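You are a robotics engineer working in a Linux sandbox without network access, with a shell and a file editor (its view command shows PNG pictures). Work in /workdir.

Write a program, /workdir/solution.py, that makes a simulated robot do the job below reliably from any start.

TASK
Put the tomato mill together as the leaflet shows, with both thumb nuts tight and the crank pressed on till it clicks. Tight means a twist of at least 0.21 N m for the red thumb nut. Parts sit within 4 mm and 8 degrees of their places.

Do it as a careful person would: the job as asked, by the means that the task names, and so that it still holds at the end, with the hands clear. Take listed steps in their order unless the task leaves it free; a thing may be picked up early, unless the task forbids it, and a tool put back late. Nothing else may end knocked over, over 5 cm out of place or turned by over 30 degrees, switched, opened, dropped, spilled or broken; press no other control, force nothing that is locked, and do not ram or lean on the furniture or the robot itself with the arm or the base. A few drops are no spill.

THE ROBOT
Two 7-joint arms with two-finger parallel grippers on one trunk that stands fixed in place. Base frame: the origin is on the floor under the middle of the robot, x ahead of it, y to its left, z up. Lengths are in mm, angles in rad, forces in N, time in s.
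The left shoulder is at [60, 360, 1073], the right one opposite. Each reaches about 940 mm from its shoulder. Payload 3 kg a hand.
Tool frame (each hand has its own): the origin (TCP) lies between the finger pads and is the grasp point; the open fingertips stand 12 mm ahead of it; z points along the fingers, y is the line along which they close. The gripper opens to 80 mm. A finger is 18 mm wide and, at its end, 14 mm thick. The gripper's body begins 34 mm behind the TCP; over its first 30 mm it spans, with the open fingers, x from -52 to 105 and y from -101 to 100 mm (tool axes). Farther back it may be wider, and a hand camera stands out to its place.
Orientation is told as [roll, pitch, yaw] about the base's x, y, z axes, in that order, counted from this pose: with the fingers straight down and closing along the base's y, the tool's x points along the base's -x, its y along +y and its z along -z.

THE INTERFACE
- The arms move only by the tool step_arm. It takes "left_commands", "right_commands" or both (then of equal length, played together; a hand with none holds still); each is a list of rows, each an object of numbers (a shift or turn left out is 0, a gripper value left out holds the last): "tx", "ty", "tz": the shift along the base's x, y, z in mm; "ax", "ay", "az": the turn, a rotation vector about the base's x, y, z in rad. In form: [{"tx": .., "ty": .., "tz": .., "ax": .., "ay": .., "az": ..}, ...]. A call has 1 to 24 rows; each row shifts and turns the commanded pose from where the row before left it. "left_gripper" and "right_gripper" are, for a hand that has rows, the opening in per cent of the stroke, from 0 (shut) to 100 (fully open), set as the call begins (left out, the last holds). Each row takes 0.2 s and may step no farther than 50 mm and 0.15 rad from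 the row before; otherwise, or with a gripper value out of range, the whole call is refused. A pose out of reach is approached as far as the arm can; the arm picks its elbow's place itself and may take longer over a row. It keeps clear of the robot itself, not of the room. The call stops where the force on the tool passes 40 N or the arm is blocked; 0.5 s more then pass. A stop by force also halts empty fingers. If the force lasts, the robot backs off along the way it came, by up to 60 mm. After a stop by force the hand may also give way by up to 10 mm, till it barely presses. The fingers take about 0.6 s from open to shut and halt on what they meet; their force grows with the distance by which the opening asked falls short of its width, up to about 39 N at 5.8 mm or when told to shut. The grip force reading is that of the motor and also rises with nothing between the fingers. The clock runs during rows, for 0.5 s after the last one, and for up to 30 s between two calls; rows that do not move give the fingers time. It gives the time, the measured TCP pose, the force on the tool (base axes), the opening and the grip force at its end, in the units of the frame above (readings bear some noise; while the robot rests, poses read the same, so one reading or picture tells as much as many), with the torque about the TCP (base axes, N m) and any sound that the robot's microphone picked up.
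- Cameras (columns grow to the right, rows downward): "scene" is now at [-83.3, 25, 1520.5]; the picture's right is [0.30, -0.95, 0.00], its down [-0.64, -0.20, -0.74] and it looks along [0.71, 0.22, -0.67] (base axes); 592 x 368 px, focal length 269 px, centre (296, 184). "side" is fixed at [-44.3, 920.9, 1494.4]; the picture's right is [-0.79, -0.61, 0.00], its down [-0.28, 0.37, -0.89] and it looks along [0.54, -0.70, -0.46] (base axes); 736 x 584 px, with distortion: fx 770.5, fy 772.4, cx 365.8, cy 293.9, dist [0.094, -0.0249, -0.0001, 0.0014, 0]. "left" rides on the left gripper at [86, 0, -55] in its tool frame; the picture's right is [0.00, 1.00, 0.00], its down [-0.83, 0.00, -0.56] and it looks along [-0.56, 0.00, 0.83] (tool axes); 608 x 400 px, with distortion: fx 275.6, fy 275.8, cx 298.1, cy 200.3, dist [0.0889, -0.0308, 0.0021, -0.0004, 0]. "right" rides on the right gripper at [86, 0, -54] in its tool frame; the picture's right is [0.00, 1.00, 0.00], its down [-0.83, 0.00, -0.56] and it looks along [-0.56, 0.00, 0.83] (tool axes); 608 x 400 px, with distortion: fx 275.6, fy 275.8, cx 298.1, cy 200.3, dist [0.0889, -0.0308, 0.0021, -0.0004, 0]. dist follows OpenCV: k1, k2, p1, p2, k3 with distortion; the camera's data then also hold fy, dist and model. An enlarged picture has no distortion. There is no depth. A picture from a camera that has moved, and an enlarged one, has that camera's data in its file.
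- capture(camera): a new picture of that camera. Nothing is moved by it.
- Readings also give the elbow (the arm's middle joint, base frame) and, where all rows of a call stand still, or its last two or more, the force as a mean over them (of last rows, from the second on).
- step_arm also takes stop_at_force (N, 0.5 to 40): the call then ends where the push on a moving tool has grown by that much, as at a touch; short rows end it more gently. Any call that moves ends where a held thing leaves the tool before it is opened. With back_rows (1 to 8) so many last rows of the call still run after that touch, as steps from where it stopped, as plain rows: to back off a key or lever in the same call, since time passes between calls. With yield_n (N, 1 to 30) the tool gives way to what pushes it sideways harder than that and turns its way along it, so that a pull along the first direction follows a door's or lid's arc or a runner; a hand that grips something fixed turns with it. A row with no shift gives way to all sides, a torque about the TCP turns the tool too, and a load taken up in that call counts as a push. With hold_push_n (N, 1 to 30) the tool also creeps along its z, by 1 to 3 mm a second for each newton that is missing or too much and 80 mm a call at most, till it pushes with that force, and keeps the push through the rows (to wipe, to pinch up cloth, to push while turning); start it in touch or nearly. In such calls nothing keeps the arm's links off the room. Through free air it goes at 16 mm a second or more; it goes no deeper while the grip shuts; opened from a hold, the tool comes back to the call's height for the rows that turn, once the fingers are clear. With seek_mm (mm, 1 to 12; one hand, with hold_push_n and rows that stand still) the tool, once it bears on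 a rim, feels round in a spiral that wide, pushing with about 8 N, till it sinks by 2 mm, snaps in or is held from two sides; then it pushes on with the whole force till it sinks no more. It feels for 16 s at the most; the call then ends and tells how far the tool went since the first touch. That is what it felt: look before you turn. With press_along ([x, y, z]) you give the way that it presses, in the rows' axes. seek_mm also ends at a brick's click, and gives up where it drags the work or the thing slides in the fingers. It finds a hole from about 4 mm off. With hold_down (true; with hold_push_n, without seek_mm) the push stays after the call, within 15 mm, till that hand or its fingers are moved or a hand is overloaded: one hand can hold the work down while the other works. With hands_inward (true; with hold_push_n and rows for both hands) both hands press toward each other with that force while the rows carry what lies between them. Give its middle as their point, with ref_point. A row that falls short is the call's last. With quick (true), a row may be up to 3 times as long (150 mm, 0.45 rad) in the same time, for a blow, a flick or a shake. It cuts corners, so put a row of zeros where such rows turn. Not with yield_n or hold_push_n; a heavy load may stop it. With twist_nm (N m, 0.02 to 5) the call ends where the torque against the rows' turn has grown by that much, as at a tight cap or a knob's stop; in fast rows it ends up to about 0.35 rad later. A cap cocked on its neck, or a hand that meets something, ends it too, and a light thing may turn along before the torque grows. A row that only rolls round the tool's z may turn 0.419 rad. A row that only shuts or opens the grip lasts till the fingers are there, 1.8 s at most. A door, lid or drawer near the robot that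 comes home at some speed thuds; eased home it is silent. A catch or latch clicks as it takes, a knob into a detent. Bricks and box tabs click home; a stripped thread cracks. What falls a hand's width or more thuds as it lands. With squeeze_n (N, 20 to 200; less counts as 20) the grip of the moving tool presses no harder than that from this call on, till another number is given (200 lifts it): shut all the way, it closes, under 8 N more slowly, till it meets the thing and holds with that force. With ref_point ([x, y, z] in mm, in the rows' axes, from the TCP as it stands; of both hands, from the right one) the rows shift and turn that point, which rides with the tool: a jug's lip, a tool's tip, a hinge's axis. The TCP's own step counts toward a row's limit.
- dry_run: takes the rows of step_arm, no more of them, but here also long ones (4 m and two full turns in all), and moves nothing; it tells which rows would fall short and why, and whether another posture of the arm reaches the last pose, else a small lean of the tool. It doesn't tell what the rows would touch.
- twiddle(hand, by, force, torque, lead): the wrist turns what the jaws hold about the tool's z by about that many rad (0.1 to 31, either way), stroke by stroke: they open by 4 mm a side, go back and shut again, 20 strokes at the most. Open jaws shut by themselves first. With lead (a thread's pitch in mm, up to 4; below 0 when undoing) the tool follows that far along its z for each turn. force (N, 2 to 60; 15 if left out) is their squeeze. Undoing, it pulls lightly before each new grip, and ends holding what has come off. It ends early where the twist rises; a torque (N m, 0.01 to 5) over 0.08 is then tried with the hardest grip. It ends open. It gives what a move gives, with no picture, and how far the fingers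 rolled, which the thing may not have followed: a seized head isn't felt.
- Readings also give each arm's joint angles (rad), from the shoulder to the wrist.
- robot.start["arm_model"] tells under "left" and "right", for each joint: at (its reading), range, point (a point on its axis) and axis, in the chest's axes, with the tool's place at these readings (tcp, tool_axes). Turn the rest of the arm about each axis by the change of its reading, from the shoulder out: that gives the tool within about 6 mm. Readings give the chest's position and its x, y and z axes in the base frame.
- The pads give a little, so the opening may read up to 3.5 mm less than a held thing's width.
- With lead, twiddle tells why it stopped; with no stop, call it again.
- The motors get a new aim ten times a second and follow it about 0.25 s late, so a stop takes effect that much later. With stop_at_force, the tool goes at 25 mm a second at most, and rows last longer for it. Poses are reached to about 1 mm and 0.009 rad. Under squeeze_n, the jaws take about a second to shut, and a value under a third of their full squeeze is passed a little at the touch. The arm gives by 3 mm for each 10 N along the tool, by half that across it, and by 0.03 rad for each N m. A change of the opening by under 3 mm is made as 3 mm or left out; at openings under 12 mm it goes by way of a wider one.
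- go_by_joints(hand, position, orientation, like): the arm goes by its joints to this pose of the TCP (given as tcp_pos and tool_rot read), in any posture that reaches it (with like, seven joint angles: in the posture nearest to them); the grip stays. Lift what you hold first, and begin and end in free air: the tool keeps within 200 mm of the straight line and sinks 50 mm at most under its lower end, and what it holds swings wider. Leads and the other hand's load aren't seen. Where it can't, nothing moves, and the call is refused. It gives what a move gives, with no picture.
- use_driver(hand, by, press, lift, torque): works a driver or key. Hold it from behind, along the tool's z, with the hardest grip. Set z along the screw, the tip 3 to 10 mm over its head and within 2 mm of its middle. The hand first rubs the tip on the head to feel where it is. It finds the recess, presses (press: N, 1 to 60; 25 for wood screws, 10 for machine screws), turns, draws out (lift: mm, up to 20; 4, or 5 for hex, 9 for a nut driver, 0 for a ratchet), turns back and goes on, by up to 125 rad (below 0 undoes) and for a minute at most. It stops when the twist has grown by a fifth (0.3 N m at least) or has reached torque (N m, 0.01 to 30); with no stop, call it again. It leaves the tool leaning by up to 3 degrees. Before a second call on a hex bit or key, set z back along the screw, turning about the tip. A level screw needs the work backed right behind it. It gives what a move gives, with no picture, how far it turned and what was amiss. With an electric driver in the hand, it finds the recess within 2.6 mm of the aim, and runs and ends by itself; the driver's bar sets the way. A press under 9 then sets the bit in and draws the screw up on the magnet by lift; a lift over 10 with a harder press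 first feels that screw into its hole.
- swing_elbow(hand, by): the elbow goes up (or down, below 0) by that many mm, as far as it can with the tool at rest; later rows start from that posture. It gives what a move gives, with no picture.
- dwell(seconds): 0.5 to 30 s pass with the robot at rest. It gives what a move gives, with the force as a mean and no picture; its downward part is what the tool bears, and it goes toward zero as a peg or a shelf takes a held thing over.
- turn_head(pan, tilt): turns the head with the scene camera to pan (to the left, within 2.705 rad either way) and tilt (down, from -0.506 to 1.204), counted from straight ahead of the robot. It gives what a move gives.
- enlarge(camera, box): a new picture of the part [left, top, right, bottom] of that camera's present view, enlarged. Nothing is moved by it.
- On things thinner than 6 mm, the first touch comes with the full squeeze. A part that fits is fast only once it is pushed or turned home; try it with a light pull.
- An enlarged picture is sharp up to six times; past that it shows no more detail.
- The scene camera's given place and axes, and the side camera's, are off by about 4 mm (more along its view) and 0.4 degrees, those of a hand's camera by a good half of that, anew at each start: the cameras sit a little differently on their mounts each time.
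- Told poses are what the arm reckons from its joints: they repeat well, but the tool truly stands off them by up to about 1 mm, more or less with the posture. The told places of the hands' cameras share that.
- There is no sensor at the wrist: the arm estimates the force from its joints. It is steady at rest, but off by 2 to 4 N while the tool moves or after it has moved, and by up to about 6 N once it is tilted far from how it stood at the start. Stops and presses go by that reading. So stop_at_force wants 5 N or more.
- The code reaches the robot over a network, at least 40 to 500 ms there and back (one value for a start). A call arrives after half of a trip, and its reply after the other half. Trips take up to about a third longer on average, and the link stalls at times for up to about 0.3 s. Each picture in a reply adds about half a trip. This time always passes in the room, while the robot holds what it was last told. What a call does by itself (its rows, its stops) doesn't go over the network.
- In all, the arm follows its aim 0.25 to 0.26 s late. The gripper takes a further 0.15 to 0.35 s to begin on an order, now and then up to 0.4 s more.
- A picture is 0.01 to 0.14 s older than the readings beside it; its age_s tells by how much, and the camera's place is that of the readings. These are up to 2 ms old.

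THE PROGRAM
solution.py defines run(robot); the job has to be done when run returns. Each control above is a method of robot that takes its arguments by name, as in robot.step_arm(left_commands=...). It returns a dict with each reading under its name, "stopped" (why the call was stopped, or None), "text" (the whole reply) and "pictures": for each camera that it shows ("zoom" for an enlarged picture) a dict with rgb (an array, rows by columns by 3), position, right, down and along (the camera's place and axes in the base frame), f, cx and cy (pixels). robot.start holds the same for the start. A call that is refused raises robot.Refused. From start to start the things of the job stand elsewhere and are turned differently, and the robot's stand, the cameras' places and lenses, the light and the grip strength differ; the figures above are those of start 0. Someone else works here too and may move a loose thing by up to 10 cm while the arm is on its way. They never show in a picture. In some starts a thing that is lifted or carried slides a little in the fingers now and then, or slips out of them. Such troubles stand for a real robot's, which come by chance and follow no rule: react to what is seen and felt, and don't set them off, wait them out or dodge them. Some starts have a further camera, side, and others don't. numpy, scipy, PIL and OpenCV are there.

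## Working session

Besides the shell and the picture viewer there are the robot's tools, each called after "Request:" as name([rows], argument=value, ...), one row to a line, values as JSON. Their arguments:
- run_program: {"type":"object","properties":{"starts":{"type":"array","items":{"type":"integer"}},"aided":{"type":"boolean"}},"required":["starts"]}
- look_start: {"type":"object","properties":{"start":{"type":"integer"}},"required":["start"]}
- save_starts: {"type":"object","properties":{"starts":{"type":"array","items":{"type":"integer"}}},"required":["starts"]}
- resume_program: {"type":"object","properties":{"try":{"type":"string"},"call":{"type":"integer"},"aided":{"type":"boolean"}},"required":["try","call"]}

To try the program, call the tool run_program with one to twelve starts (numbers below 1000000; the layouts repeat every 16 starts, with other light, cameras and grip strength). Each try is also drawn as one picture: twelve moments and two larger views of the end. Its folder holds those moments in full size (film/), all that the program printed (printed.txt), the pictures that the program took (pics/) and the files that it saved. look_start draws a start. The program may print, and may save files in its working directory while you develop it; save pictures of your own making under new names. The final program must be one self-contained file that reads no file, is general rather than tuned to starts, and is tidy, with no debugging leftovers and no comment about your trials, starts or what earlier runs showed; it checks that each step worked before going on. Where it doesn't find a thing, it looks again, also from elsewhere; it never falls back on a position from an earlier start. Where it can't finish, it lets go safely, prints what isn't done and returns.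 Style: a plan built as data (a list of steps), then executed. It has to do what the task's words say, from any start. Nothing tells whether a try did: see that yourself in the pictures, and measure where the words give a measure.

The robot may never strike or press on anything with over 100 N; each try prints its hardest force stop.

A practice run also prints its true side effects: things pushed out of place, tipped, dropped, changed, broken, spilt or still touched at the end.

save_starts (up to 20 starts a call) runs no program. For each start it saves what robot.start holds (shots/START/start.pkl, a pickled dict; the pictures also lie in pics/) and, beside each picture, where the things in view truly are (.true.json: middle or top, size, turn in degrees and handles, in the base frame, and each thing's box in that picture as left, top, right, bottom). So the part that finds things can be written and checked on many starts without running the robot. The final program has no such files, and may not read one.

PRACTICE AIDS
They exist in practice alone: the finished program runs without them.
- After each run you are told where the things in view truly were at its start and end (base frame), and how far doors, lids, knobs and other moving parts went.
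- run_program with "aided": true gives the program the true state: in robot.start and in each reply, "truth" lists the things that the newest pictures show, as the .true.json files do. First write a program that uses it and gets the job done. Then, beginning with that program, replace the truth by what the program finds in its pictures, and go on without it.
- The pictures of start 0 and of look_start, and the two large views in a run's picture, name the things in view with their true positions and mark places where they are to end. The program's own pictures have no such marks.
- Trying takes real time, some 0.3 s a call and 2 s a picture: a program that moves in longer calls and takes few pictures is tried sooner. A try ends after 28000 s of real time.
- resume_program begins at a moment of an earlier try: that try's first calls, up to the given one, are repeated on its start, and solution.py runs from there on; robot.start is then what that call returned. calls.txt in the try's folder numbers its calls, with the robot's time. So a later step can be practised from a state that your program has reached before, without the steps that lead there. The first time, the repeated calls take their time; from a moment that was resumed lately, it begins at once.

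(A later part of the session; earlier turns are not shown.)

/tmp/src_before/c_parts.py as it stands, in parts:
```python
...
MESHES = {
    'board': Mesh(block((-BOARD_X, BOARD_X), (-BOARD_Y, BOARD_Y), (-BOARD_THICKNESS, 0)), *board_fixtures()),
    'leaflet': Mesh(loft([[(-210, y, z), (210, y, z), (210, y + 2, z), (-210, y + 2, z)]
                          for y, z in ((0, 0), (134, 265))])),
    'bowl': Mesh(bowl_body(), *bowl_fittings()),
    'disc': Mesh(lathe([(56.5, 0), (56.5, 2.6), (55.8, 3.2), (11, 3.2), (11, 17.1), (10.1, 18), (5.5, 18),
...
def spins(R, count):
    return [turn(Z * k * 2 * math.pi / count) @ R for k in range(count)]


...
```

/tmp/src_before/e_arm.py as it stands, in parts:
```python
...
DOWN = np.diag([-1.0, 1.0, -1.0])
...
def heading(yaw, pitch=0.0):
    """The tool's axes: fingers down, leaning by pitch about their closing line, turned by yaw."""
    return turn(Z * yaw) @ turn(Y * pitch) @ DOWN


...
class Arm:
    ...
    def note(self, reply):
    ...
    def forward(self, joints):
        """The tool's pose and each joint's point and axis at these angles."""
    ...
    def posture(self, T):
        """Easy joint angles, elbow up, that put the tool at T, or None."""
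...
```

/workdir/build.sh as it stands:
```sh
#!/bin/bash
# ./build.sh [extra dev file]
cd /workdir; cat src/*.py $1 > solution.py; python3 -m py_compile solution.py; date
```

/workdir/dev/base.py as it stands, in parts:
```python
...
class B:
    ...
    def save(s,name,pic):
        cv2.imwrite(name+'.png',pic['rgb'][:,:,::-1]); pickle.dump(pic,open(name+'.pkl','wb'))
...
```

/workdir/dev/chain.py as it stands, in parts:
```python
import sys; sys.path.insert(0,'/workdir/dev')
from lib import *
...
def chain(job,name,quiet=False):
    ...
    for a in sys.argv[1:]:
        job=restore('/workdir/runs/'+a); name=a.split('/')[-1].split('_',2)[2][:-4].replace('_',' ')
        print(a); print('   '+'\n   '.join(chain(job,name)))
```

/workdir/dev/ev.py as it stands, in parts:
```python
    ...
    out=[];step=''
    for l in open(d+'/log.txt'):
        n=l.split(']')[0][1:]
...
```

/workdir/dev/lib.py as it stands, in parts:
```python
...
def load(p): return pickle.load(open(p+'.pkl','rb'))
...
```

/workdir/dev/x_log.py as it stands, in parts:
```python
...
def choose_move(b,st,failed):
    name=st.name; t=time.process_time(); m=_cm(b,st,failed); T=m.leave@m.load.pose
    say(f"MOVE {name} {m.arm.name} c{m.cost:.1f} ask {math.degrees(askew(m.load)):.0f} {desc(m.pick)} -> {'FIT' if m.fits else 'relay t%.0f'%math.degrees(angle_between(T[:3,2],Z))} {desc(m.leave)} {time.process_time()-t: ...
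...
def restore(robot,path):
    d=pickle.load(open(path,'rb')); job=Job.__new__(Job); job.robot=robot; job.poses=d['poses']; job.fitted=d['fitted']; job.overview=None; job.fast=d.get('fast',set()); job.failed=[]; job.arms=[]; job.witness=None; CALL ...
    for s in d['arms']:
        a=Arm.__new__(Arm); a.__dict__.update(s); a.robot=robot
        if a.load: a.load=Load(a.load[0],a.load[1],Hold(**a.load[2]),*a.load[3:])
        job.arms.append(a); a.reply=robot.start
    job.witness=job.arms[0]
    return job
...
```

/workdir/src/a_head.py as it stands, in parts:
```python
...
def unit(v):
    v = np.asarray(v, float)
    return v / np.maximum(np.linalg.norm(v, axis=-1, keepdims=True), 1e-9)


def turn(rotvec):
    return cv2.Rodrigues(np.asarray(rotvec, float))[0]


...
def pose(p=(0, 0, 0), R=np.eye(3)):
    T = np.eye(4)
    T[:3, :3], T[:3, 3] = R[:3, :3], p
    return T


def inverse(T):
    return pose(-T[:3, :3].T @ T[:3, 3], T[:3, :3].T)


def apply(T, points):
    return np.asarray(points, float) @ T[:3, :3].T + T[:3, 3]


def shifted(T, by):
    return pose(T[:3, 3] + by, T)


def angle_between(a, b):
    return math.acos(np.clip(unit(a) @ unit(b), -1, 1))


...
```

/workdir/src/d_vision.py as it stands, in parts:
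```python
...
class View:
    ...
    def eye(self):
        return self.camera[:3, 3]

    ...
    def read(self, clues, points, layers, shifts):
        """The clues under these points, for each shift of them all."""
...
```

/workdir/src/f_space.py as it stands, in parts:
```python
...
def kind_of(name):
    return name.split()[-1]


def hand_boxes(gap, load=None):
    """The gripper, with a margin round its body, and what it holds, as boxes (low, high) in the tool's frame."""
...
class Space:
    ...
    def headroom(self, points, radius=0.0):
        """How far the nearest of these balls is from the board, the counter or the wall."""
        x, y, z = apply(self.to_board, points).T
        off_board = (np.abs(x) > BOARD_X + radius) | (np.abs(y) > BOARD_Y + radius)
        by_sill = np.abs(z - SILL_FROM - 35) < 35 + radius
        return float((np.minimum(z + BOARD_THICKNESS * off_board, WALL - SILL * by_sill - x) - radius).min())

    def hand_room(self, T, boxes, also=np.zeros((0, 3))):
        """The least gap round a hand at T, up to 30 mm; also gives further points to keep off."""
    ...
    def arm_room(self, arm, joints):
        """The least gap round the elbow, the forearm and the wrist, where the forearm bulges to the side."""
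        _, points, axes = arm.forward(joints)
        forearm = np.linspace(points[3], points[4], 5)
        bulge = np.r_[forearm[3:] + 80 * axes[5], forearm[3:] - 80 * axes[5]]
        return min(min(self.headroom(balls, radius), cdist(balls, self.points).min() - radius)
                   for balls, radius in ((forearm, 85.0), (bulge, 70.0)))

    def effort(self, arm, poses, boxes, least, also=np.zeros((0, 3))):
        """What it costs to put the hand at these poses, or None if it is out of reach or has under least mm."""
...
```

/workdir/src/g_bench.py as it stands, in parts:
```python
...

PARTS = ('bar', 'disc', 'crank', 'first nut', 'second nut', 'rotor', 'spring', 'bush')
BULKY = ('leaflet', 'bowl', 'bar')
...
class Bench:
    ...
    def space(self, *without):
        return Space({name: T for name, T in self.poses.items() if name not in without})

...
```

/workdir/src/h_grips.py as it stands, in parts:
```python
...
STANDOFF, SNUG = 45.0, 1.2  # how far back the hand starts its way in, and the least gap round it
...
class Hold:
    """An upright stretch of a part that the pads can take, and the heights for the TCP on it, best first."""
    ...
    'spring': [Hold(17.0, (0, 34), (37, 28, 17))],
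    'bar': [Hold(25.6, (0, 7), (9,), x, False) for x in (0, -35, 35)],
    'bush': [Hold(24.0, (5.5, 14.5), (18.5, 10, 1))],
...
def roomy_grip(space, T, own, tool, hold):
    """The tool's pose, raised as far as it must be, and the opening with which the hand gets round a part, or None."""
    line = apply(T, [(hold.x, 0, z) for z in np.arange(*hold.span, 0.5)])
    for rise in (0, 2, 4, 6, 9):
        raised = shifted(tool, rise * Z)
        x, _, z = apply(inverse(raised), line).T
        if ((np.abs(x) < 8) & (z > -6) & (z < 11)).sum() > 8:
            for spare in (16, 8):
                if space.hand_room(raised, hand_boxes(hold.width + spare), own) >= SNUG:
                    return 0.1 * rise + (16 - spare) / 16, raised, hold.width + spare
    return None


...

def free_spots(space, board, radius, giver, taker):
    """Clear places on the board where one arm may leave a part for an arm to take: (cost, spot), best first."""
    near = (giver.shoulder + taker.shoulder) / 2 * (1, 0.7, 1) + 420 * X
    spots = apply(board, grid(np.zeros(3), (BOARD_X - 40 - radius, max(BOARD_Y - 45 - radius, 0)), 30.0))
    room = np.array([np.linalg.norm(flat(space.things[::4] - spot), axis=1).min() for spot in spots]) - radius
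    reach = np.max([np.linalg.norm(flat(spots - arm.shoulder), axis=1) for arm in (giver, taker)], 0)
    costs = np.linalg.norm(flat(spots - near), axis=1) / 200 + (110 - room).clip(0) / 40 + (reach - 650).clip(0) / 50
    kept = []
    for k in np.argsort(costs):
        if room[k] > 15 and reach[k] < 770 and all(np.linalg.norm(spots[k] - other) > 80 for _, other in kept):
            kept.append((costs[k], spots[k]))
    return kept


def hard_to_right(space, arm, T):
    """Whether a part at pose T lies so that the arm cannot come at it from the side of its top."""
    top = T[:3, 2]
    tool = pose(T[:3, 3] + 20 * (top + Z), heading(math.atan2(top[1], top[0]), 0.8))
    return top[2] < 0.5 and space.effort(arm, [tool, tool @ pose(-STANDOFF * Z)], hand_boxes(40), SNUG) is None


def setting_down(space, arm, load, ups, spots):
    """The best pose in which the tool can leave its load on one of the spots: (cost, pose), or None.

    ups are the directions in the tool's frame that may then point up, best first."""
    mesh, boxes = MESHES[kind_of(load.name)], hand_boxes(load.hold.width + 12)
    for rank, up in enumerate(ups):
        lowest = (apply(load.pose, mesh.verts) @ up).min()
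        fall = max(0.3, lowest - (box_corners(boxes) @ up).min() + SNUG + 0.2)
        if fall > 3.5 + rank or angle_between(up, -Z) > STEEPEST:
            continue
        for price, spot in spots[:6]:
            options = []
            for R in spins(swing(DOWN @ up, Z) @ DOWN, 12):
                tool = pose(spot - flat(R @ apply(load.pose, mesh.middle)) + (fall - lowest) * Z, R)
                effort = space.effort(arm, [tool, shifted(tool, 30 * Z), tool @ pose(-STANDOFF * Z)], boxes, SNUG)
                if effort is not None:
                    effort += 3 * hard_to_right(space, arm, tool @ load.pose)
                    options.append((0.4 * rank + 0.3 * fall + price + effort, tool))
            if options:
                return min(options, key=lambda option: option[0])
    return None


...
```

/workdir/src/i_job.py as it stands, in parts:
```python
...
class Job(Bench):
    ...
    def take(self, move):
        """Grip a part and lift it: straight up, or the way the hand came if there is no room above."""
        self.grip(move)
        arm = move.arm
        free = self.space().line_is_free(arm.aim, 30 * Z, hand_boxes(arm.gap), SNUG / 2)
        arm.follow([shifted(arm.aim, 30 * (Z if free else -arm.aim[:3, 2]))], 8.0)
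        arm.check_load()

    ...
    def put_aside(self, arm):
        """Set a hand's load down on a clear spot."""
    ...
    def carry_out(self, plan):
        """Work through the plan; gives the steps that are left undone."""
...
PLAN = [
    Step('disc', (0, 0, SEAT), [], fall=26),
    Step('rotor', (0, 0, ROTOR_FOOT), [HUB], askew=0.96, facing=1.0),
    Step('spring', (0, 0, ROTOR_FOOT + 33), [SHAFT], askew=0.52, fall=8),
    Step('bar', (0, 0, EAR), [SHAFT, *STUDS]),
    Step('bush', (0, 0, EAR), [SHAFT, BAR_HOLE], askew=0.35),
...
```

```bash
cd /workdir && cat > /tmp/t.py <<'E'
import sys; sys.path.insert(0,'/workdir/dev')
from chain import *
for run,name in (('035_start111','first nut'),('035_start105','second nut'),('033_start26','second nut')):
    f=sorted((int(f.split('/')[-1].split('_')[1]),f) for f in glob.glob('/workdir/runs/'+run+'/cp_*_'+name.replace(' ','_')+'.pkl'))[0][1]
    job=restore(f); arm=job.arms[1]; sp=job.space(name); T=job.poses[name]
    print(run,T[:3,3],math.degrees(angle_between(T[:3,2],Z)),job.poses['board'][:3,3])
    for k,R in enumerate(spins(DOWN,12)):
        tool=pose(T[:3,3]+15.5*Z,R); out=[]
        for up in (0,45):
            q=arm.posture(shifted(tool,up*Z))
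            if q is None: out.append(None); continue
            _,p,a=arm.forward(q); fo=np.linspace(p[3],p[4],5); b=np.r_[fo[3:]+80*a[5],fo[3:]-80*a[5]]
            out.append((round(sp.headroom(fo,85)),round(sp.headroom(b[:2],70)),round(sp.headroom(b[2:],70)),round(cdist(b,sp.points).min()-70)))
        print(k,round(sp.hand_room(tool,hand_boxes(45.6)),1),out)
E
timeout 300 python3 -u /tmp/t.py
```

```text
035_start111 [ 575.01 -362.23  754.22] 7.169665545941886e-05 [597.8   31.24 753.8 ]
0 4.2 [(32, 127, -33, 122), (32, 127, -33, 145)]
1 4.2 [(31, 126, -34, 123), (31, 126, -34, 146)]
2 4.2 [(28, 123, -37, 126), (30, 125, -35, 147)]
3 4.2 [(25, 120, -40, 128), (28, 123, -37, 148)]
4 4.2 [(23, 117, -42, 131), (27, 121, -38, 150)]
5 4.2 [(19, 114, -45, 134), (25, 120, -40, 151)]
6 4.2 [(16, 111, -48, 137), (23, 118, -42, 152)]
7 4.2 [None, None]
8 4.2 [None, None]
9 4.2 [(38, 133, -27, 116), (35, 130, -30, 142)]
10 4.2 [(36, 131, -29, 118), (34, 129, -31, 143)]
11 4.2 [(34, 128, -31, 120), (33, 128, -32, 144)]
035_start105 [ 528.57 -339.71  754.42] 3.4459048973905263e-05 [580.49  30.55 753.97]
0 4.1 [(47, 142, -18, 147), (47, 142, -18, 169)]
1 4.1 [(45, 140, -20, 149), (46, 141, -19, 170)]
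2 4.1 [(43, 138, -22, 151), (45, 139, -20, 171)]
3 4.2 [(40, 135, -24, 154), (43, 138, -21, 172)]
4 4.1 [(38, 132, -26, 154), (42, 137, -22, 174)]
5 4.1 [(35, 128, -29, 153), (41, 135, -24, 174)]
6 4.1 [(32, 125, -32, 153), (39, 134, -25, 176)]
7 4.1 [None, None]
8 4.1 [None, None]
9 4.2 [(54, 149, -11, 141), (51, 146, -14, 166)]
10 4.1 [(52, 147, -13, 143), (49, 144, -16, 167)]
11 4.1 [(49, 144, -16, 145), (48, 143, -17, 168)]
033_start26 [ 554.3  -404.23  755.38] 2.7992840994820227e-05 [527.71 -27.45 754.4 ]
0 4.6 [(59, 153, -6, 129), (59, 153, -6, 152)]
1 4.6 [(57, 152, -7, 130), (58, 152, -7, 153)]
2 4.6 [(55, 150, -10, 130), (57, 151, -8, 154)]
3 4.6 [(53, 148, -12, 131), (55, 150, -9, 155)]
4 4.6 [(50, 145, -15, 130), (54, 149, -11, 157)]
5 4.6 [(48, 143, -17, 130), (53, 148, -12, 158)]
6 4.6 [(46, 141, -19, 130), (52, 147, -13, 159)]
7 4.6 [None, None]
8 4.6 [(66, 153, 3, 121), (63, 156, -1, 148)]
9 4.6 [(64, 154, 1, 123), (62, 156, -2, 149)]
10 4.6 [(62, 153, -2, 125), (60, 155, -4, 150)]
11 4.6 [(60, 154, -4, 128), (59, 154, -5, 151)]
```

```bash
cd /workdir && ls runs/035_start111/film; python3 - <<'E'
from PIL import Image
import glob
fs=sorted(glob.glob('/workdir/runs/035_start111/film/*.png'))
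ims=[Image.open(f) for f in fs[8:12]]+[Image.open('/workdir/start0/pics/000_side.png'),Image.open('/workdir/start0/pics/000_scene.png')]
w,h=640,400
m=Image.new('RGB',(2*w,3*h+100))
for k,i in enumerate(ims): i.thumbnail((640,500)); m.paste(i,((k%2)*w,(k//2)*h))
m.save('/tmp/a.png')
E
```

```text
00_0s.png
01_43s.png
02_92s.png
03_151s.png
04_264s.png
05_404s.png
06_656s.png
07_807s.png
08_998s.png
09_1231s.png
10_1657s.png
11_1988s.png
```

View /tmp/a.png

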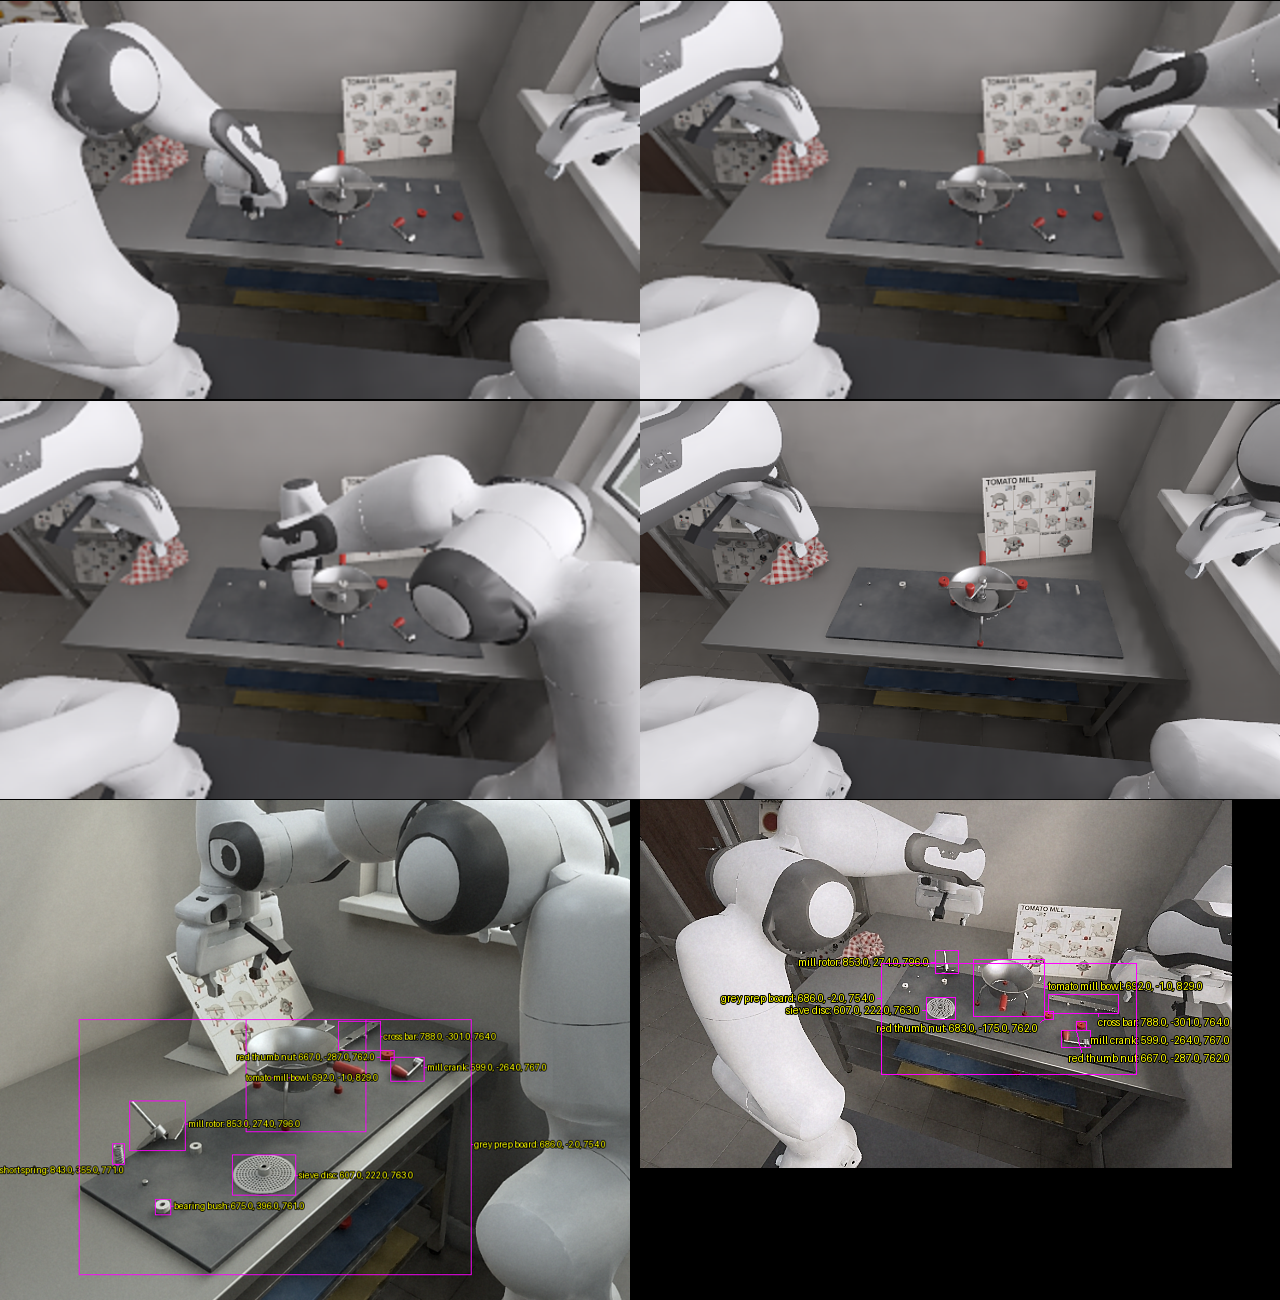

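```bash
cd /workdir && python3 - <<'E'
def sub(path,old,new):
    s=open(path).read(); assert s.count(old)==1,(path,old,s.count(old)); open(path,'w').write(s.replace(old,new))
sub('src/f_space.py','''        bulge = np.r_[forearm[3:] + 80 * axes[5], forearm[3:] - 80 * axes[5]]
''','''        bulge = forearm[3:] - 80 * arm.side * axes[5]
''')
sub('src/f_space.py','where the forearm bulges to the side.','where the forearm bulges inward.')
E
cat > dev/regress.py <<'E'
import sys; sys.path.insert(0,'/workdir/dev')
from chain import *
import re
runs=sorted(glob.glob('/workdir/runs/033_*')+glob.glob('/workdir/runs/035_*')+glob.glob('/workdir/runs/030_*'))[int(sys.argv[1])::2]
for r in runs:
    log=open(r+'/log.txt').read()
    for st in PLAN:
        cps=sorted((int(f.split('/')[-1].split('_')[1]),f) for f in glob.glob(r+'/cp_*_'+st.name.replace(' ','_')+'.pkl'))
        if not cps: continue
        job=restore(cps[0][1])
        if st.name not in job.poses: continue
        old=re.findall(r'MOVE '+st.name+r' (\w+ c[\d.]+ ask \d+) .*?-> (FIT|relay)',log)
        old=old[:[b for a,b in old].index('FIT')+1] if any(b=='FIT' for a,b in old) else old
        out=chain(job,st.name)
        if len(out)>len(old) or len(out)>2 or 'FIT' not in out[-1]: print(r[-12:],st.name,old,'\n     '+'\n     '.join(out))
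E
(timeout 550 python3 -u dev/regress.py 0 > /tmp/o0.txt 2>&1 &  timeout 550 python3 -u dev/regress.py 1 > /tmp/o1.txt 2>&1; wait); cat /tmp/o0.txt /tmp/o1.txt | cut -c1-160
```

```text
/030_start16 first nut [('right c4.1 ask 5', 'relay'), ('left c0.5 ask 0', 'FIT')] 
     right c4.1 ask 5 [ 666. -285.  770.] lean 5d yaw 165 -> relay t0 [589.  80. 768.] lean 5d yaw -60 1.4s
     left c0.9 ask 5 [589.  80. 770.] lean 5d yaw -60 -> relay t0 [588. 230. 768.] lean 5d yaw -0 3.9s
     left c0.0 ask 0 [588. 230. 770.] lean 0 yaw -0 -> FIT [721. 107. 909.] lean 0 yaw -102 0.2s
/030_start22 crank [('right c5.7 ask 55', 'relay'), ('right c3.8 ask 35', 'relay'), ('right c0.3 ask 0', 'FIT')] 
     right c6.2 ask 65 [ 353. -282.  755.] lean 41u yaw 134 -> relay t106 [ 511. -264.  773.] lean 41u yaw -60 2.6s
     right c8.3 ask 55 [ 511. -264.  778.] lean 51u yaw -60 -> relay t15 [ 466. -298.  795.] lean 40d yaw 150 0.6s
     right c0.3 ask 0 [ 500. -245.  770.] lean 0 yaw 52 -> FIT [580. -19. 921.] lean 0 yaw 89 0.3s
/033_start29 bush [('left c10.1 ask 155', 'relay'), ('left c4.4 ask 45', 'relay'), ('left c0.2 ask 0', 'FIT')] 
     left c9.9 ask 135 [344. 165. 756.] lean 45u yaw -90 -> relay t105 [482. 220. 774.] lean 30d yaw -150 1.7s
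     left c4.9 ask 45 [465. 210. 770.] lean 45u yaw -150 -> relay t15 [476. 216. 775.] lean 30d yaw -150 0.6s
     left c0.2 ask 0 [475. 216. 772.] lean 0 yaw -150 -> FIT [580. -20. 907.] lean 0 yaw -89 0.3s
/033_start31 bush [('left c9.9 ask 155', 'relay'), ('left c3.6 ask 70', 'relay'), ('left c6.9 ask 60', 'relay'), ('left c0.1 ask 0', 'FIT')] 
     left c9.8 ask 135 [390. 287. 756.] lean 45u yaw -75 -> relay t105 [503. 271. 775.] lean 30d yaw -150 2.0s
     left c4.8 ask 45 [486. 261. 770.] lean 45u yaw -150 -> relay t15 [497. 266. 775.] lean 30d yaw 180 0.6s
     left c0.1 ask 0 [496. 266. 772.] lean 0 yaw -180 -> FIT [551.   9. 907.] lean 0 yaw -86 0.3s
035_start109 bush [('left c10.1 ask 155', 'relay'), ('left c4.0 ask 80', 'relay'), ('left c4.4 ask 45', 'relay'), ('left c0.2 ask 0', 'FIT')] 
     left c10.0 ask 135 [344. 165. 756.] lean 45u yaw -105 -> relay t105 [481. 221. 774.] lean 30d yaw -150 1.7s
     left c4.8 ask 45 [465. 211. 770.] lean 45u yaw -150 -> relay t15 [475. 217. 775.] lean 30d yaw -150 0.6s
     left c0.2 ask 0 [474. 217. 772.] lean 0 yaw -150 -> FIT [580. -19. 907.] lean 0 yaw -89 0.3s
035_start111 bush [('left c10.0 ask 155', 'relay'), ('left c3.6 ask 70', 'relay'), ('left c3.5 ask 65', 'relay'), ('left c4.0 ask 65', 'relay'), ('left c4.6 ask
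     left c9.7 ask 135 [390. 287. 756.] lean 45u yaw -75 -> relay t105 [504. 272. 774.] lean 30d yaw -150 2.0s
     left c4.7 ask 45 [487. 262. 770.] lean 45u yaw -150 -> relay t15 [498. 267. 775.] lean 30d yaw 180 0.6s
     left c0.1 ask 0 [497. 267. 772.] lean 0 yaw -180 -> FIT [551.   9. 907.] lean 0 yaw -87 0.3s
```

```bash
cd /workdir && python3 - <<'E'
def sub(path,old,new):
    s=open(path).read(); assert s.count(old)==1,(path,old,s.count(old)); open(path,'w').write(s.replace(old,new))
sub('src/h_grips.py','''def hard_to_right(space, arm, T):
    """Whether a part at pose T lies so that the arm cannot come at it from the side of its top."""
    top = T[:3, 2]
    tool = pose(T[:3, 3] + 20 * (top + Z), heading(math.atan2(top[1], top[0]), 0.8))
    return top[2] < 0.5 and space.effort(arm, [tool, tool @ pose(-STANDOFF * Z)], hand_boxes(40), SNUG) is None


''','')
sub('src/h_grips.py','''def free_spots(space, board, radius, giver, taker):''','''def hard_to_take(space, arm, point, top):
    """Whether the arm cannot come at a part there from above, or, if it is not upright, from the side of its top."""
    turns = spins(DOWN, 6) if top[2] > 0.5 else [heading(math.atan2(top[1], top[0]), 0.8)]
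    tools = [pose(point + 20 * unit(top + Z), R) for R in turns]
    return all(space.effort(arm, [T, T @ pose(-STANDOFF * Z)], hand_boxes(45), SNUG) is None for T in tools)


def free_spots(space, board, radius, giver, taker):''')
sub('src/h_grips.py','''            kept.append((costs[k], spots[k]))
    return kept
''','''            kept.append((costs[k] + 3 * hard_to_take(space, taker, spots[k], Z), spots[k]))
    return sorted(kept, key=lambda spot: spot[0])
''')
sub('src/h_grips.py','''                    effort += 3 * hard_to_right(space, arm, tool @ load.pose)
''','''                    top = R @ load.pose[:3, 2]
                    effort += 3 * (top[2] < 0.5 and hard_to_take(space, arm, spot + 12 * Z, top))
''')
E
(timeout 550 python3 -u dev/regress.py 0 > /tmp/o0.txt 2>&1 &  timeout 550 python3 -u dev/regress.py 1 > /tmp/o1.txt 2>&1; wait); cat /tmp/o0.txt /tmp/o1.txt | cut -c1-160
```

```text
/030_start22 crank [('right c5.7 ask 55', 'relay'), ('right c3.8 ask 35', 'relay'), ('right c0.3 ask 0', 'FIT')] 
     right c6.2 ask 65 [ 353. -282.  755.] lean 41u yaw 134 -> relay t106 [ 511. -264.  773.] lean 41u yaw -60 2.7s
     right c8.3 ask 55 [ 511. -264.  778.] lean 51u yaw -60 -> relay t15 [ 466. -298.  795.] lean 40d yaw 150 0.7s
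     right c0.3 ask 0 [ 500. -245.  770.] lean 0 yaw 52 -> FIT [580. -19. 921.] lean 0 yaw 89 0.3s
/033_start29 bush [('left c10.1 ask 155', 'relay'), ('left c4.4 ask 45', 'relay'), ('left c0.2 ask 0', 'FIT')] 
     left c9.9 ask 135 [344. 165. 756.] lean 45u yaw -90 -> relay t105 [482. 220. 774.] lean 30d yaw -150 1.8s
     left c4.9 ask 45 [465. 210. 770.] lean 45u yaw -150 -> relay t15 [476. 216. 775.] lean 30d yaw -150 0.7s
     left c0.2 ask 0 [475. 216. 772.] lean 0 yaw -150 -> FIT [580. -20. 907.] lean 0 yaw -89 0.3s
/033_start31 bush [('left c9.9 ask 155', 'relay'), ('left c3.6 ask 70', 'relay'), ('left c6.9 ask 60', 'relay'), ('left c0.1 ask 0', 'FIT')] 
     left c9.8 ask 135 [390. 287. 756.] lean 45u yaw -75 -> relay t105 [503. 271. 775.] lean 30d yaw -150 2.1s
     left c4.8 ask 45 [486. 261. 770.] lean 45u yaw -150 -> relay t15 [497. 266. 775.] lean 30d yaw 180 0.7s
     left c0.1 ask 0 [496. 266. 772.] lean 0 yaw -180 -> FIT [551.   9. 907.] lean 0 yaw -86 0.3s
035_start109 bush [('left c10.1 ask 155', 'relay'), ('left c4.0 ask 80', 'relay'), ('left c4.4 ask 45', 'relay'), ('left c0.2 ask 0', 'FIT')] 
     left c10.0 ask 135 [344. 165. 756.] lean 45u yaw -105 -> relay t105 [481. 221. 774.] lean 30d yaw -150 1.6s
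     left c4.8 ask 45 [465. 211. 770.] lean 45u yaw -150 -> relay t15 [475. 217. 775.] lean 30d yaw -150 0.7s
     left c0.2 ask 0 [474. 217. 772.] lean 0 yaw -150 -> FIT [580. -19. 907.] lean 0 yaw -89 0.3s
035_start111 bush [('left c10.0 ask 155', 'relay'), ('left c3.6 ask 70', 'relay'), ('left c3.5 ask 65', 'relay'), ('left c4.0 ask 65', 'relay'), ('left c4.6 ask
     left c9.7 ask 135 [390. 287. 756.] lean 45u yaw -75 -> relay t105 [504. 272. 774.] lean 30d yaw -150 2.1s
     left c4.7 ask 45 [487. 262. 770.] lean 45u yaw -150 -> relay t15 [498. 267. 775.] lean 30d yaw 180 0.7s
     left c0.1 ask 0 [497. 267. 772.] lean 0 yaw -180 -> FIT [551.   9. 907.] lean 0 yaw -87 0.3s
```

```bash
cd /workdir && cat > dev/stress.py <<'E'
import sys; sys.path.insert(0,'/workdir/dev')
from chain import *
rng=np.random.default_rng(int(sys.argv[1])); t0=time.time()
runs=sorted(glob.glob('/workdir/runs/033_*')+glob.glob('/workdir/runs/035_*')+glob.glob('/workdir/runs/030_*'))
WAYS={'spring':[turn(Y*math.pi/2)],'bush':[turn(Y*math.radians(a)) for a in (0,90,180)],'nut':[turn(Y*math.radians(a)) for a in (0,90,180)],'bar':[np.eye(3)],'disc':[np.eye(3)],
 'crank':[turn(Y*d)@turn(X*r) for r,d in ((0,0),(-1.43,0),(1.43,0),(-1.75,.2),(1.75,.2))],'rotor':[turn(Y*math.radians(a)) for a in (20,40,70,125)]}
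while time.time()-t0<float(sys.argv[2]):
    r=runs[rng.integers(len(runs))]; st=PLAN[rng.integers(8)]; kind=kind_of(st.name)
    cps=sorted((int(f.split('/')[-1].split('_')[1]),f) for f in glob.glob(r+'/cp_*_'+st.name.replace(' ','_')+'.pkl'))
    if not cps: continue
    job=restore(cps[0][1])
    if st.name not in job.poses: continue
    m=MESHES[kind]; p0=job.poses[st.name][:3,3]; b=job.poses['bowl'][:3,3]
    p=p0+(b-p0)*rng.uniform(0,0.5)+np.r_[rng.normal(size=2)*50,0]
    R=turn(Z*rng.uniform(0,6.28))@WAYS[kind][rng.integers(len(WAYS[kind]))]
    T=pose(p-R@m.middle,R); loc=apply(inverse(job.poses['board']),apply(T,m.verts))
    on=(np.abs(loc[:,0])<440)&(np.abs(loc[:,1])<160)
    if on.any() and not on.all() or loc[:,1].min()<-195: continue
    T=shifted(T,Z*(-loc[:,2].min()-14*(not on.any())))
    if cdist(apply(T,m.cloud)[::5],job.space(st.name).things).min()<3: continue
    job.poses[st.name]=T; out=chain(job,st.name); ok='FIT' in out[-1]
    print('OK ' if ok else 'BAD',len(out),r[-12:],st.name,T[:3,3].round(0),'rel bowl',(T[:3,3]-b)[:2].round(0),'tilt %.0f'%math.degrees(angle_between(T[:3,2],Z)),'top',T[:2,2].round(1), '' if ok else '\n     '+'\n     '.join(out[:3]))
E
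(timeout 570 python3 -u dev/stress.py 0 480 > /tmp/o0.txt 2>&1 &  timeout 570 python3 -u dev/stress.py 1 480 > /tmp/o1.txt 2>&1; wait); cat /tmp/o0.txt /tmp/o1.txt | grep -E "^(OK|BAD)" | awk '{k=$4; if(k=="first"||k=="second")k="nut"; print k,$1,$2}' | sort | uniq -c;  cat /tmp/o0.txt /tmp/o1.txt | grep -v "^OK" | cut -c1-170
```

```text
      7 bar BAD 1
      6 bush BAD 1
     17 bush OK 1
      8 bush OK 2
     12 bush OK 3
      2 crank BAD 1
      4 crank OK 1
     29 crank OK 2
      6 crank OK 3
      2 disc BAD 1
     17 disc OK 1
      3 disc OK 2
      9 nut BAD 1
     17 nut OK 1
     22 nut OK 2
     28 nut OK 3
      6 nut OK 4
      2 rotor BAD 1
     24 rotor OK 1
     10 rotor OK 2
      2 rotor OK 3
      6 spring BAD 1
     33 spring OK 2
     10 spring OK 3
BAD 1 035_start108 bush [528.  81. 767.] rel bowl [-2. 50.] tilt 90 top [ 0.4 -0.9] 
     no hand can get at the bush
BAD 1 035_start109 bush [380. 207. 752.] rel bowl [-200.  226.] tilt 90 top [-0.7 -0.7] 
     no hand can get at the bush
BAD 1 /033_start30 crank [ 758. -178.  764.] rel bowl [  95. -105.] tilt 82 top [-0.7 -0.7] 
     no hand can get at the crank
BAD 1 /030_start17 bar [ 658. -179.  754.] rel bowl [ -23. -156.] tilt 0 top [0. 0.] 
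     no hand can get at the bar
BAD 1 /033_start26 bush [555.  62. 754.] rel bowl [-7. 89.] tilt 0 top [0. 0.] 
     no hand can get at the bush
BAD 1 /033_start29 first nut [523. -51. 769.] rel bowl [-57. -30.] tilt 90 top [ 0.7 -0.7] 
     no hand can get at the first nut
BAD 1 /030_start18 spring [595. 110. 762.] rel bowl [-34. 131.] tilt 90 top [ 0.1 -1. ] 
     no hand can get at the spring
BAD 1 035_start111 second nut [546. -52. 768.] rel bowl [ -3. -56.] tilt 90 top [-0.7  0.7] 
     no hand can get at the second nut
BAD 1 /033_start29 spring [581. 117. 763.] rel bowl [  1. 137.] tilt 90 top [-0.9  0.5] 
     no hand can get at the spring
BAD 1 /030_start23 rotor [537. 207. 812.] rel bowl [ 16. 196.] tilt 125 top [ 0.4 -0.7] 
     no hand can get at the rotor
BAD 1 /030_start20 rotor [779. 177. 812.] rel bowl [ 51. 147.] tilt 125 top [ 0.4 -0.7] 
     no hand can get at the rotor
BAD 1 /033_start25 bar [ 569. -255.  754.] rel bowl [  46. -274.] tilt 0 top [0. 0.] 
     no hand can get at the bar
BAD 1 035_start109 first nut [ 464. -115.  769.] rel bowl [-117.  -95.] tilt 90 top [-0.3  1. ] 
     no hand can get at the first nut
BAD 1 /030_start23 second nut [502. -52. 770.] rel bowl [-20. -63.] tilt 180 top [-0.  0.] 
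     no hand can get at the second nut
BAD 1 035_start109 second nut [ 566. -120.  769.] rel bowl [ -13. -103.] tilt 90 top [-1.   0.1] 
     no hand can get at the second nut
BAD 1 /033_start26 first nut [ 500. -159.  769.] rel bowl [ -63. -130.] tilt 90 top [1. 0.] 
     no hand can get at the first nut
BAD 1 /033_start30 second nut [ 661. -206.  770.] rel bowl [  -4. -135.] tilt 180 top [0. 0.] 
     no hand can get at the second nut
BAD 1 /033_start30 crank [ 642. -302.  764.] rel bowl [ -22. -229.] tilt 82 top [1.  0.3] 
     no hand can get at the crank
BAD 1 /030_start18 spring [713.  88. 762.] rel bowl [ 84. 110.] tilt 90 top [ 0.9 -0.4] 
     no hand can get at the spring
BAD 1 035_start105 bar [ 638. -184.  754.] rel bowl [ 115. -201.] tilt 0 top [0. 0.] 
     no hand can get at the bar
BAD 1 /033_start28 bush [576.  54. 769.] rel bowl [46. 23.] tilt 180 top [-0.  0.] 
     no hand can get at the bush
BAD 1 /033_start25 disc [527. 168. 754.] rel bowl [  4. 149.] tilt 0 top [0. 0.] 
     no hand can get at the disc
BAD 1 /033_start28 bar [ 499. -171.  754.] rel bowl [ -32. -201.] tilt 0 top [0. 0.] 
     no hand can get at the bar
BAD 1 /033_start31 bush [496. 119. 766.] rel bowl [-55. 110.] tilt 90 top [ 0.4 -0.9] 
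     no hand can get at the bush
BAD 1 /033_start24 bar [ 612. -143.  754.] rel bowl [  38. -185.] tilt 0 top [0. 0.] 
     no hand can get at the bar
BAD 1 /030_start21 bar [ 784. -109.  753.] rel bowl [198. -23.] tilt 0 top [0. 0.] 
     no hand can get at the bar
BAD 1 /030_start17 spring [754.  21. 762.] rel bowl [73. 44.] tilt 90 top [-0.5 -0.9] 
     no hand can get at the spring
BAD 1 /033_start29 second nut [591. -28. 754.] rel bowl [ 12. -11.] tilt 0 top [0. 0.] 
     no hand can get at the second nut
BAD 1 /030_start18 spring [690.  90. 762.] rel bowl [ 61. 112.] tilt 90 top [ 0.3 -0.9] 
     no hand can get at the spring
BAD 1 035_start103 first nut [ 522. -112.  770.] rel bowl [  -1. -122.] tilt 180 top [ 0. -0.] 
     no hand can get at the first nut
BAD 1 035_start108 bush [670. 163. 753.] rel bowl [140. 133.] tilt 90 top [ 0.5 -0.8] 
     no hand can get at the bush
BAD 1 035_start105 disc [550. 183. 754.] rel bowl [ 27. 165.] tilt 0 top [0. 0.] 
     no hand can get at the disc
BAD 1 /030_start22 bar [ 482. -297.  755.] rel bowl [ -97. -278.] tilt 0 top [0. 0.] 
     no hand can get at the bar
BAD 1 /033_start30 spring [680.  79. 762.] rel bowl [ 14. 152.] tilt 90 top [-1.   0.2] 
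     no hand can get at the spring
```

```bash
cd /workdir && python3 - <<'E'
def sub(path,old,new):
    s=open(path).read(); assert s.count(old)==1,(path,old,s.count(old)); open(path,'w').write(s.replace(old,new))
sub('src/h_grips.py','for rise in (0, 2, 4, 6, 9):','for rise in (0, 2, 4, 5, 6, 9):')
sub('src/h_grips.py',"Hold(25.6, (0, 7), (9,), x, False)","Hold(25.6, (0, 8), (9,), x, False)")
sub('src/h_grips.py',"if fall > 3.5 + rank or","if fall > 4.5 + 0.5 * rank or")
E
sed -i 's/st=PLAN\[rng.integers(8)\]/st=PLAN[int(sys.argv[3]) if len(sys.argv)>3 else rng.integers(8)]/' dev/stress.py
timeout 200 python3 -u dev/stress.py 0 25 3 | cut -c1-150; ls runs/035_start108 | grep cp_; head -3 runs/035_start108/calls.txt; grep -n "EMPTY" -r /tmp/x.py | head; cat /tmp/x.py
```

```text
BAD 1 /030_start17 bar [ 726. -188.  754.] rel bowl [  45. -166.] tilt 0 top [0. 0.] 
     no hand can get at the bar
OK  1 035_start108 bar [ 509. -152.  755.] rel bowl [ -21. -182.] tilt 0 top [0. 0.] 
OK  1 /030_start18 bar [ 645. -228.  754.] rel bowl [  16. -207.] tilt 0 top [0. 0.] 
OK  1 /030_start19 bar [ 487. -213.  754.] rel bowl [ -45. -241.] tilt 0 top [0. 0.] 
OK  1 /033_start29 bar [ 565. -331.  754.] rel bowl [ -15. -311.] tilt 0 top [0. 0.] 
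BAD 1 /033_start30 bar [ 706. -187.  753.] rel bowl [  39. -114.] tilt 0 top [0. 0.] 
     no hand can get at the bar
OK  1 035_start101 bar [ 699. -246.  754.] rel bowl [ 111. -161.] tilt 0 top [0. 0.] 
BAD 1 /033_start28 bar [ 520. -141.  754.] rel bowl [ -10. -171.] tilt 0 top [0. 0.] 
     no hand can get at the bar
BAD 1 /030_start16 bar [ 771. -119.  753.] rel bowl [  50. -116.] tilt 0 top [0. 0.] 
     no hand can get at the bar
OK  1 035_start100 bar [ 737. -197.  753.] rel bowl [   7. -227.] tilt 0 top [0. 0.] 
OK  1 035_start101 bar [ 689. -224.  754.] rel bowl [ 101. -138.] tilt 0 top [0. 0.] 
BAD 1 035_start101 bar [ 709. -159.  754.] rel bowl [121. -73.] tilt 0 top [0. 0.] 
     no hand can get at the bar
BAD 1 /030_start21 bar [ 665. -135.  753.] rel bowl [ 80. -49.] tilt 0 top [0. 0.] 
     no hand can get at the bar
BAD 1 035_start101 bar [ 610. -182.  754.] rel bowl [ 22. -96.] tilt 0 top [0. 0.] 
     no hand can get at the bar
OK  1 035_start101 bar [ 726. -163.  754.] rel bowl [137. -77.] tilt 0 top [0. 0.] 
BAD 1 /033_start31 bar [ 655. -127.  754.] rel bowl [ 104. -136.] tilt 0 top [0. 0.] 
     no hand can get at the bar
OK  1 /030_start22 bar [ 519. -353.  755.] rel bowl [ -61. -334.] tilt 0 top [0. 0.] 
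OK  1 /033_start25 bar [ 604. -257.  754.] rel bowl [  81. -277.] tilt 0 top [0. 0.] 
BAD 1 035_start105 bar [671. -69. 754.] rel bowl [148. -86.] tilt 0 top [0. 0.] 
     no hand can get at the bar
BAD 1 /030_start17 bar [ 710. -184.  754.] rel bowl [  30. -162.] tilt 0 top [0. 0.] 
     no hand can get at the bar
BAD 1 /030_start20 bar [ 729. -106.  753.] rel bowl [   0. -136.] tilt 0 top [0. 0.] 
     no hand can get at the bar
OK  1 /033_start43 bar [ 553. -198.  753.] rel bowl [  32. -166.] tilt 0 top [0. 0.] 
OK  1 /030_start17 bar [ 668. -235.  754.] rel bowl [ -12. -213.] tilt 0 top [0. 0.] 
OK  1 035_start108 bar [ 513. -176.  755.] rel bowl [ -17. -205.] tilt 0 top [0. 0.] 
OK  1 035_start100 bar [ 741. -277.  753.] rel bowl [  12. -307.] tilt 0 top [0. 0.] 
OK  1 /033_start25 bar [ 643. -204.  754.] rel bowl [ 121. -223.] tilt 0 top [0. 0.] 
BAD 1 /030_start19 bar [ 519. -153.  753.] rel bowl [ -13. -181.] tilt 0 top [0. 0.] 
     no hand can get at the bar
OK  1 /033_start26 bar [ 596. -244.  754.] rel bowl [  33. -216.] tilt 0 top [0. 0.] 
OK  1 /033_start26 bar [ 593. -277.  754.] rel bowl [  30. -248.] tilt 0 top [0. 0.] 
BAD 1 /030_start18 bar [ 615. -157.  754.] rel bowl [ -14. -136.] tilt 0 top [0. 0.] 
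     no hand can get at the bar
BAD 1 /030_start18 bar [ 636. -136.  754.] rel bowl [   7. -114.] tilt 0 top [0. 0.] 
     no hand can get at the bar
OK  1 /033_start28 bar [ 517. -180.  754.] rel bowl [ -14. -210.] tilt 0 top [0. 0.] 
OK  1 /033_start31 bar [ 608. -302.  754.] rel bowl [  58. -311.] tilt 0 top [0. 0.] 
BAD 1 035_start111 bar [ 608. -103.  754.] rel bowl [  58. -112.] tilt 0 top [0. 0.] 
     no hand can get at the bar
BAD 1 /030_start22 bar [ 587. -148.  755.] rel bowl [   8. -129.] tilt 0 top [0. 0.] 
     no hand can get at the bar
OK  1 035_start109 bar [ 526. -259.  754.] rel bowl [ -54. -239.] tilt 0 top [0. 0.] 
BAD 1 /030_start21 bar [ 634. -210.  753.] rel bowl [  48. -124.] tilt 0 top [0. 0.] 
     no hand can get at the bar
OK  1 /033_start43 bar [ 561. -214.  753.] rel bowl [  40. -182.] tilt 0 top [0. 0.] 
OK  1 /030_start20 bar [ 761. -209.  753.] rel bowl [  32. -239.] tilt 0 top [0. 0.] 
BAD 1 035_start103 bar [ 475. -104.  753.] rel bowl [ -47. -114.] tilt 0 top [0. 0.] 
     no hand can get at the bar
BAD 1 /033_start28 bar [ 521. -191.  754.] rel bowl [ -10. -222.] tilt 0 top [0. 0.] 
     no hand can get at the bar
BAD 1 /030_start16 bar [ 896. -307.  739.] rel bowl [ 175. -304.] tilt 0 top [0. 0.] 
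     no hand can get at the bar
BAD 1 /030_start21 bar [ 698. -174.  753.] rel bowl [113. -88.] tilt 0 top [0. 0.] 
     no hand can get at the bar
OK  1 035_start111 bar [ 623. -163.  754.] rel bowl [  72. -172.] tilt 0 top [0. 0.] 
OK  1 /033_start24 bar [ 537. -119.  754.] rel bowl [ -37. -160.] tilt 0 top [0. 0.] 
BAD 1 035_start101 bar [ 654. -157.  754.] rel bowl [ 66. -71.] tilt 0 top [0. 0.] 
     no hand can get at the bar
cp_184_disc.pkl
cp_227_disc.pkl
cp_240_rotor.pkl
cp_295_rotor.pkl
cp_308_spring.pkl
cp_360_spring.pkl
cp_373_bar.pkl
cp_440_bar.pkl
cp_454_bush.pkl
cp_517_bush.pkl
cp_530_first_nut.pkl
cp_613_first_nut.pkl
cp_625_second_nut.pkl
cp_712_second_nut.pkl
cp_724_crank.pkl
cp_749_crank.pkl
cp_809_crank.pkl
1 1.9 s step_arm
2 3.9 s step_arm
3 5.3 s dwell
5:        say('EMPTY SEAT',step.name); ok=self.inspect(step.name,least=0.51,trust=0.0); say('EMPTY result',ok)
_at=Job.attempt; SEEN=set()
def attempt(self,step):
    if step.name not in SEEN:
        SEEN.add(step.name); old=self.poses.get(step.name); self.poses[step.name]=self.poses['bowl']@pose(step.seat)
        say('EMPTY SEAT',step.name); ok=self.inspect(step.name,least=0.51,trust=0.0); say('EMPTY result',ok)
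        if old is None: del self.poses[step.name]
        else: self.poses[step.name]=old
    return _at(self,step)
Job.attempt=attempt
```

```bash
cd /workdir && cat > /tmp/x.py <<'E'
CASES={'/workdir/runs/035_start102/cp_350_spring.pkl':(2,3),'/workdir/runs/035_start111/cp_435_bush.pkl':(4,5),'/workdir/runs/035_start108/cp_373_bar.pkl':(3,4)}
def _run(robot):
    def off(p):
        d=pickle.load(open(p,'rb')); return sum(np.linalg.norm(a['tool'][:3,3]-robot.start[a['name']+'_tcp_pos']) for a in d['arms'])
    r=robot.dwell(seconds=0.5); robot.start=r
    cp=min(CASES,key=off); print(cp,off(cp)); job=restore(robot,cp)
    for a in job.arms: a.note(r); a.aim=a.tool
    i,j=CASES[cp]
    if i==3:
        m=choose_move(job,PLAN[3],[]); job.take(m); job.put_aside(m.arm)
    print([s.name for s in job.carry_out(PLAN[i:j])])
E
cat dev/x_log.py /tmp/x.py > /tmp/y.py; ./build.sh /tmp/y.py
```

```text
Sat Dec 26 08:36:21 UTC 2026
```

Request:
resume_program(try="035_start102", call=350)

```text
start 102: the program ran to its end; ended at 711 s after 147 calls; force stops 0; side effects: none; picture: runs/036_start102/film.png
truly, at the start (base frame, mm): tomato mill bowl middle [551.0, -20.0, 829.0], turned -90.0 degrees; sieve disc middle [441.0, 214.0, 763.0], turned -20.0 degrees; mill rotor middle [700.0, 329.0, 803.0], turned 42.0 degrees; short spring middle [696.0, 235.0, 771.0], turned 7.0 degrees; cross bar middle [645.0, -320.0, 764.0], turned -90.0 degrees; bearing bush middle [489.0, 322.0, 761.0], turned -22.0 degrees; red thumb nut middle [535.0, -194.0, 762.0], turned 167.0 degrees; red thumb nut middle [387.0, -203.0, 762.0], turned 10.0 degrees; mill crank middle [381.0, -267.0, 760.0], turned -134.0 degrees
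truly, at the end (base frame, mm): tomato mill bowl middle [551.0, -20.0, 829.0], turned -90.0 degrees; sieve disc middle [580.0, -20.0, 825.0], turned 41.0 degrees; mill rotor middle [580.0, -22.0, 871.0], turned -91.0 degrees; short spring middle [580.0, -21.0, 871.0], turned 169.0 degrees; cross bar middle [645.0, -320.0, 764.0], turned -90.0 degrees; bearing bush middle [489.0, 322.0, 761.0], turned -22.0 degrees; red thumb nut middle [535.0, -194.0, 762.0], turned 167.0 degrees; red thumb nut middle [387.0, -203.0, 762.0], turned 10.0 degrees; mill crank middle [381.0, -267.0, 760.0], turned -134.0 degrees; grey prep board middle [545.0, -20.0, 754.0], turned -90.0 degrees; leaflet middle [874.0, -256.0, 873.0], turned -94.0 degrees
/workdir/runs/035_start102/cp_350_spring.pkl 0.36502815398730554
[]
end cpu 15 MB 239
```

Request:
resume_program(try="035_start111", call=435)

```text
start 111: the program ran to its end; ended at 935 s after 114 calls; force stops 0; side effects: none; picture: runs/037_start111/film.png
truly, at the start (base frame, mm): tomato mill bowl middle [580.0, 10.0, 829.0], turned 92.0 degrees; sieve disc middle [526.0, 323.0, 763.0], turned -96.0 degrees; mill rotor middle [743.0, 393.0, 800.0], turned 49.0 degrees; short spring middle [489.0, 433.0, 771.0], turned 30.0 degrees; cross bar middle [695.0, -270.0, 764.0], turned -90.0 degrees; bearing bush middle [390.0, 287.0, 747.0], turned -134.0 degrees; red thumb nut middle [575.0, -362.0, 762.0], turned -72.0 degrees; red thumb nut middle [577.0, -250.0, 762.0], turned -19.0 degrees; mill crank middle [505.0, -191.0, 767.0], turned 41.0 degrees; grey prep board middle [595.0, 30.0, 754.0], turned -90.0 degrees
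truly, at the end (base frame, mm): tomato mill bowl middle [580.0, 10.0, 829.0], turned 92.0 degrees; sieve disc middle [551.0, 9.0, 825.0], turned -82.0 degrees; mill rotor middle [551.0, 10.0, 871.0], turned 92.0 degrees; short spring middle [551.0, 9.0, 871.0], turned -173.0 degrees; cross bar middle [551.0, 9.0, 891.0], turned -88.0 degrees; bearing bush middle [552.0, 9.0, 896.0], turned 150.0 degrees; red thumb nut middle [575.0, -362.0, 762.0], turned -72.0 degrees; red thumb nut middle [577.0, -250.0, 762.0], turned -19.0 degrees; mill crank middle [505.0, -191.0, 767.0], turned 41.0 degrees; grey prep board middle [595.0, 30.0, 754.0], turned -90.0 degrees
/workdir/runs/035_start111/cp_435_bush.pkl 0.9082762530298977
[]
end cpu 11 MB 150
```

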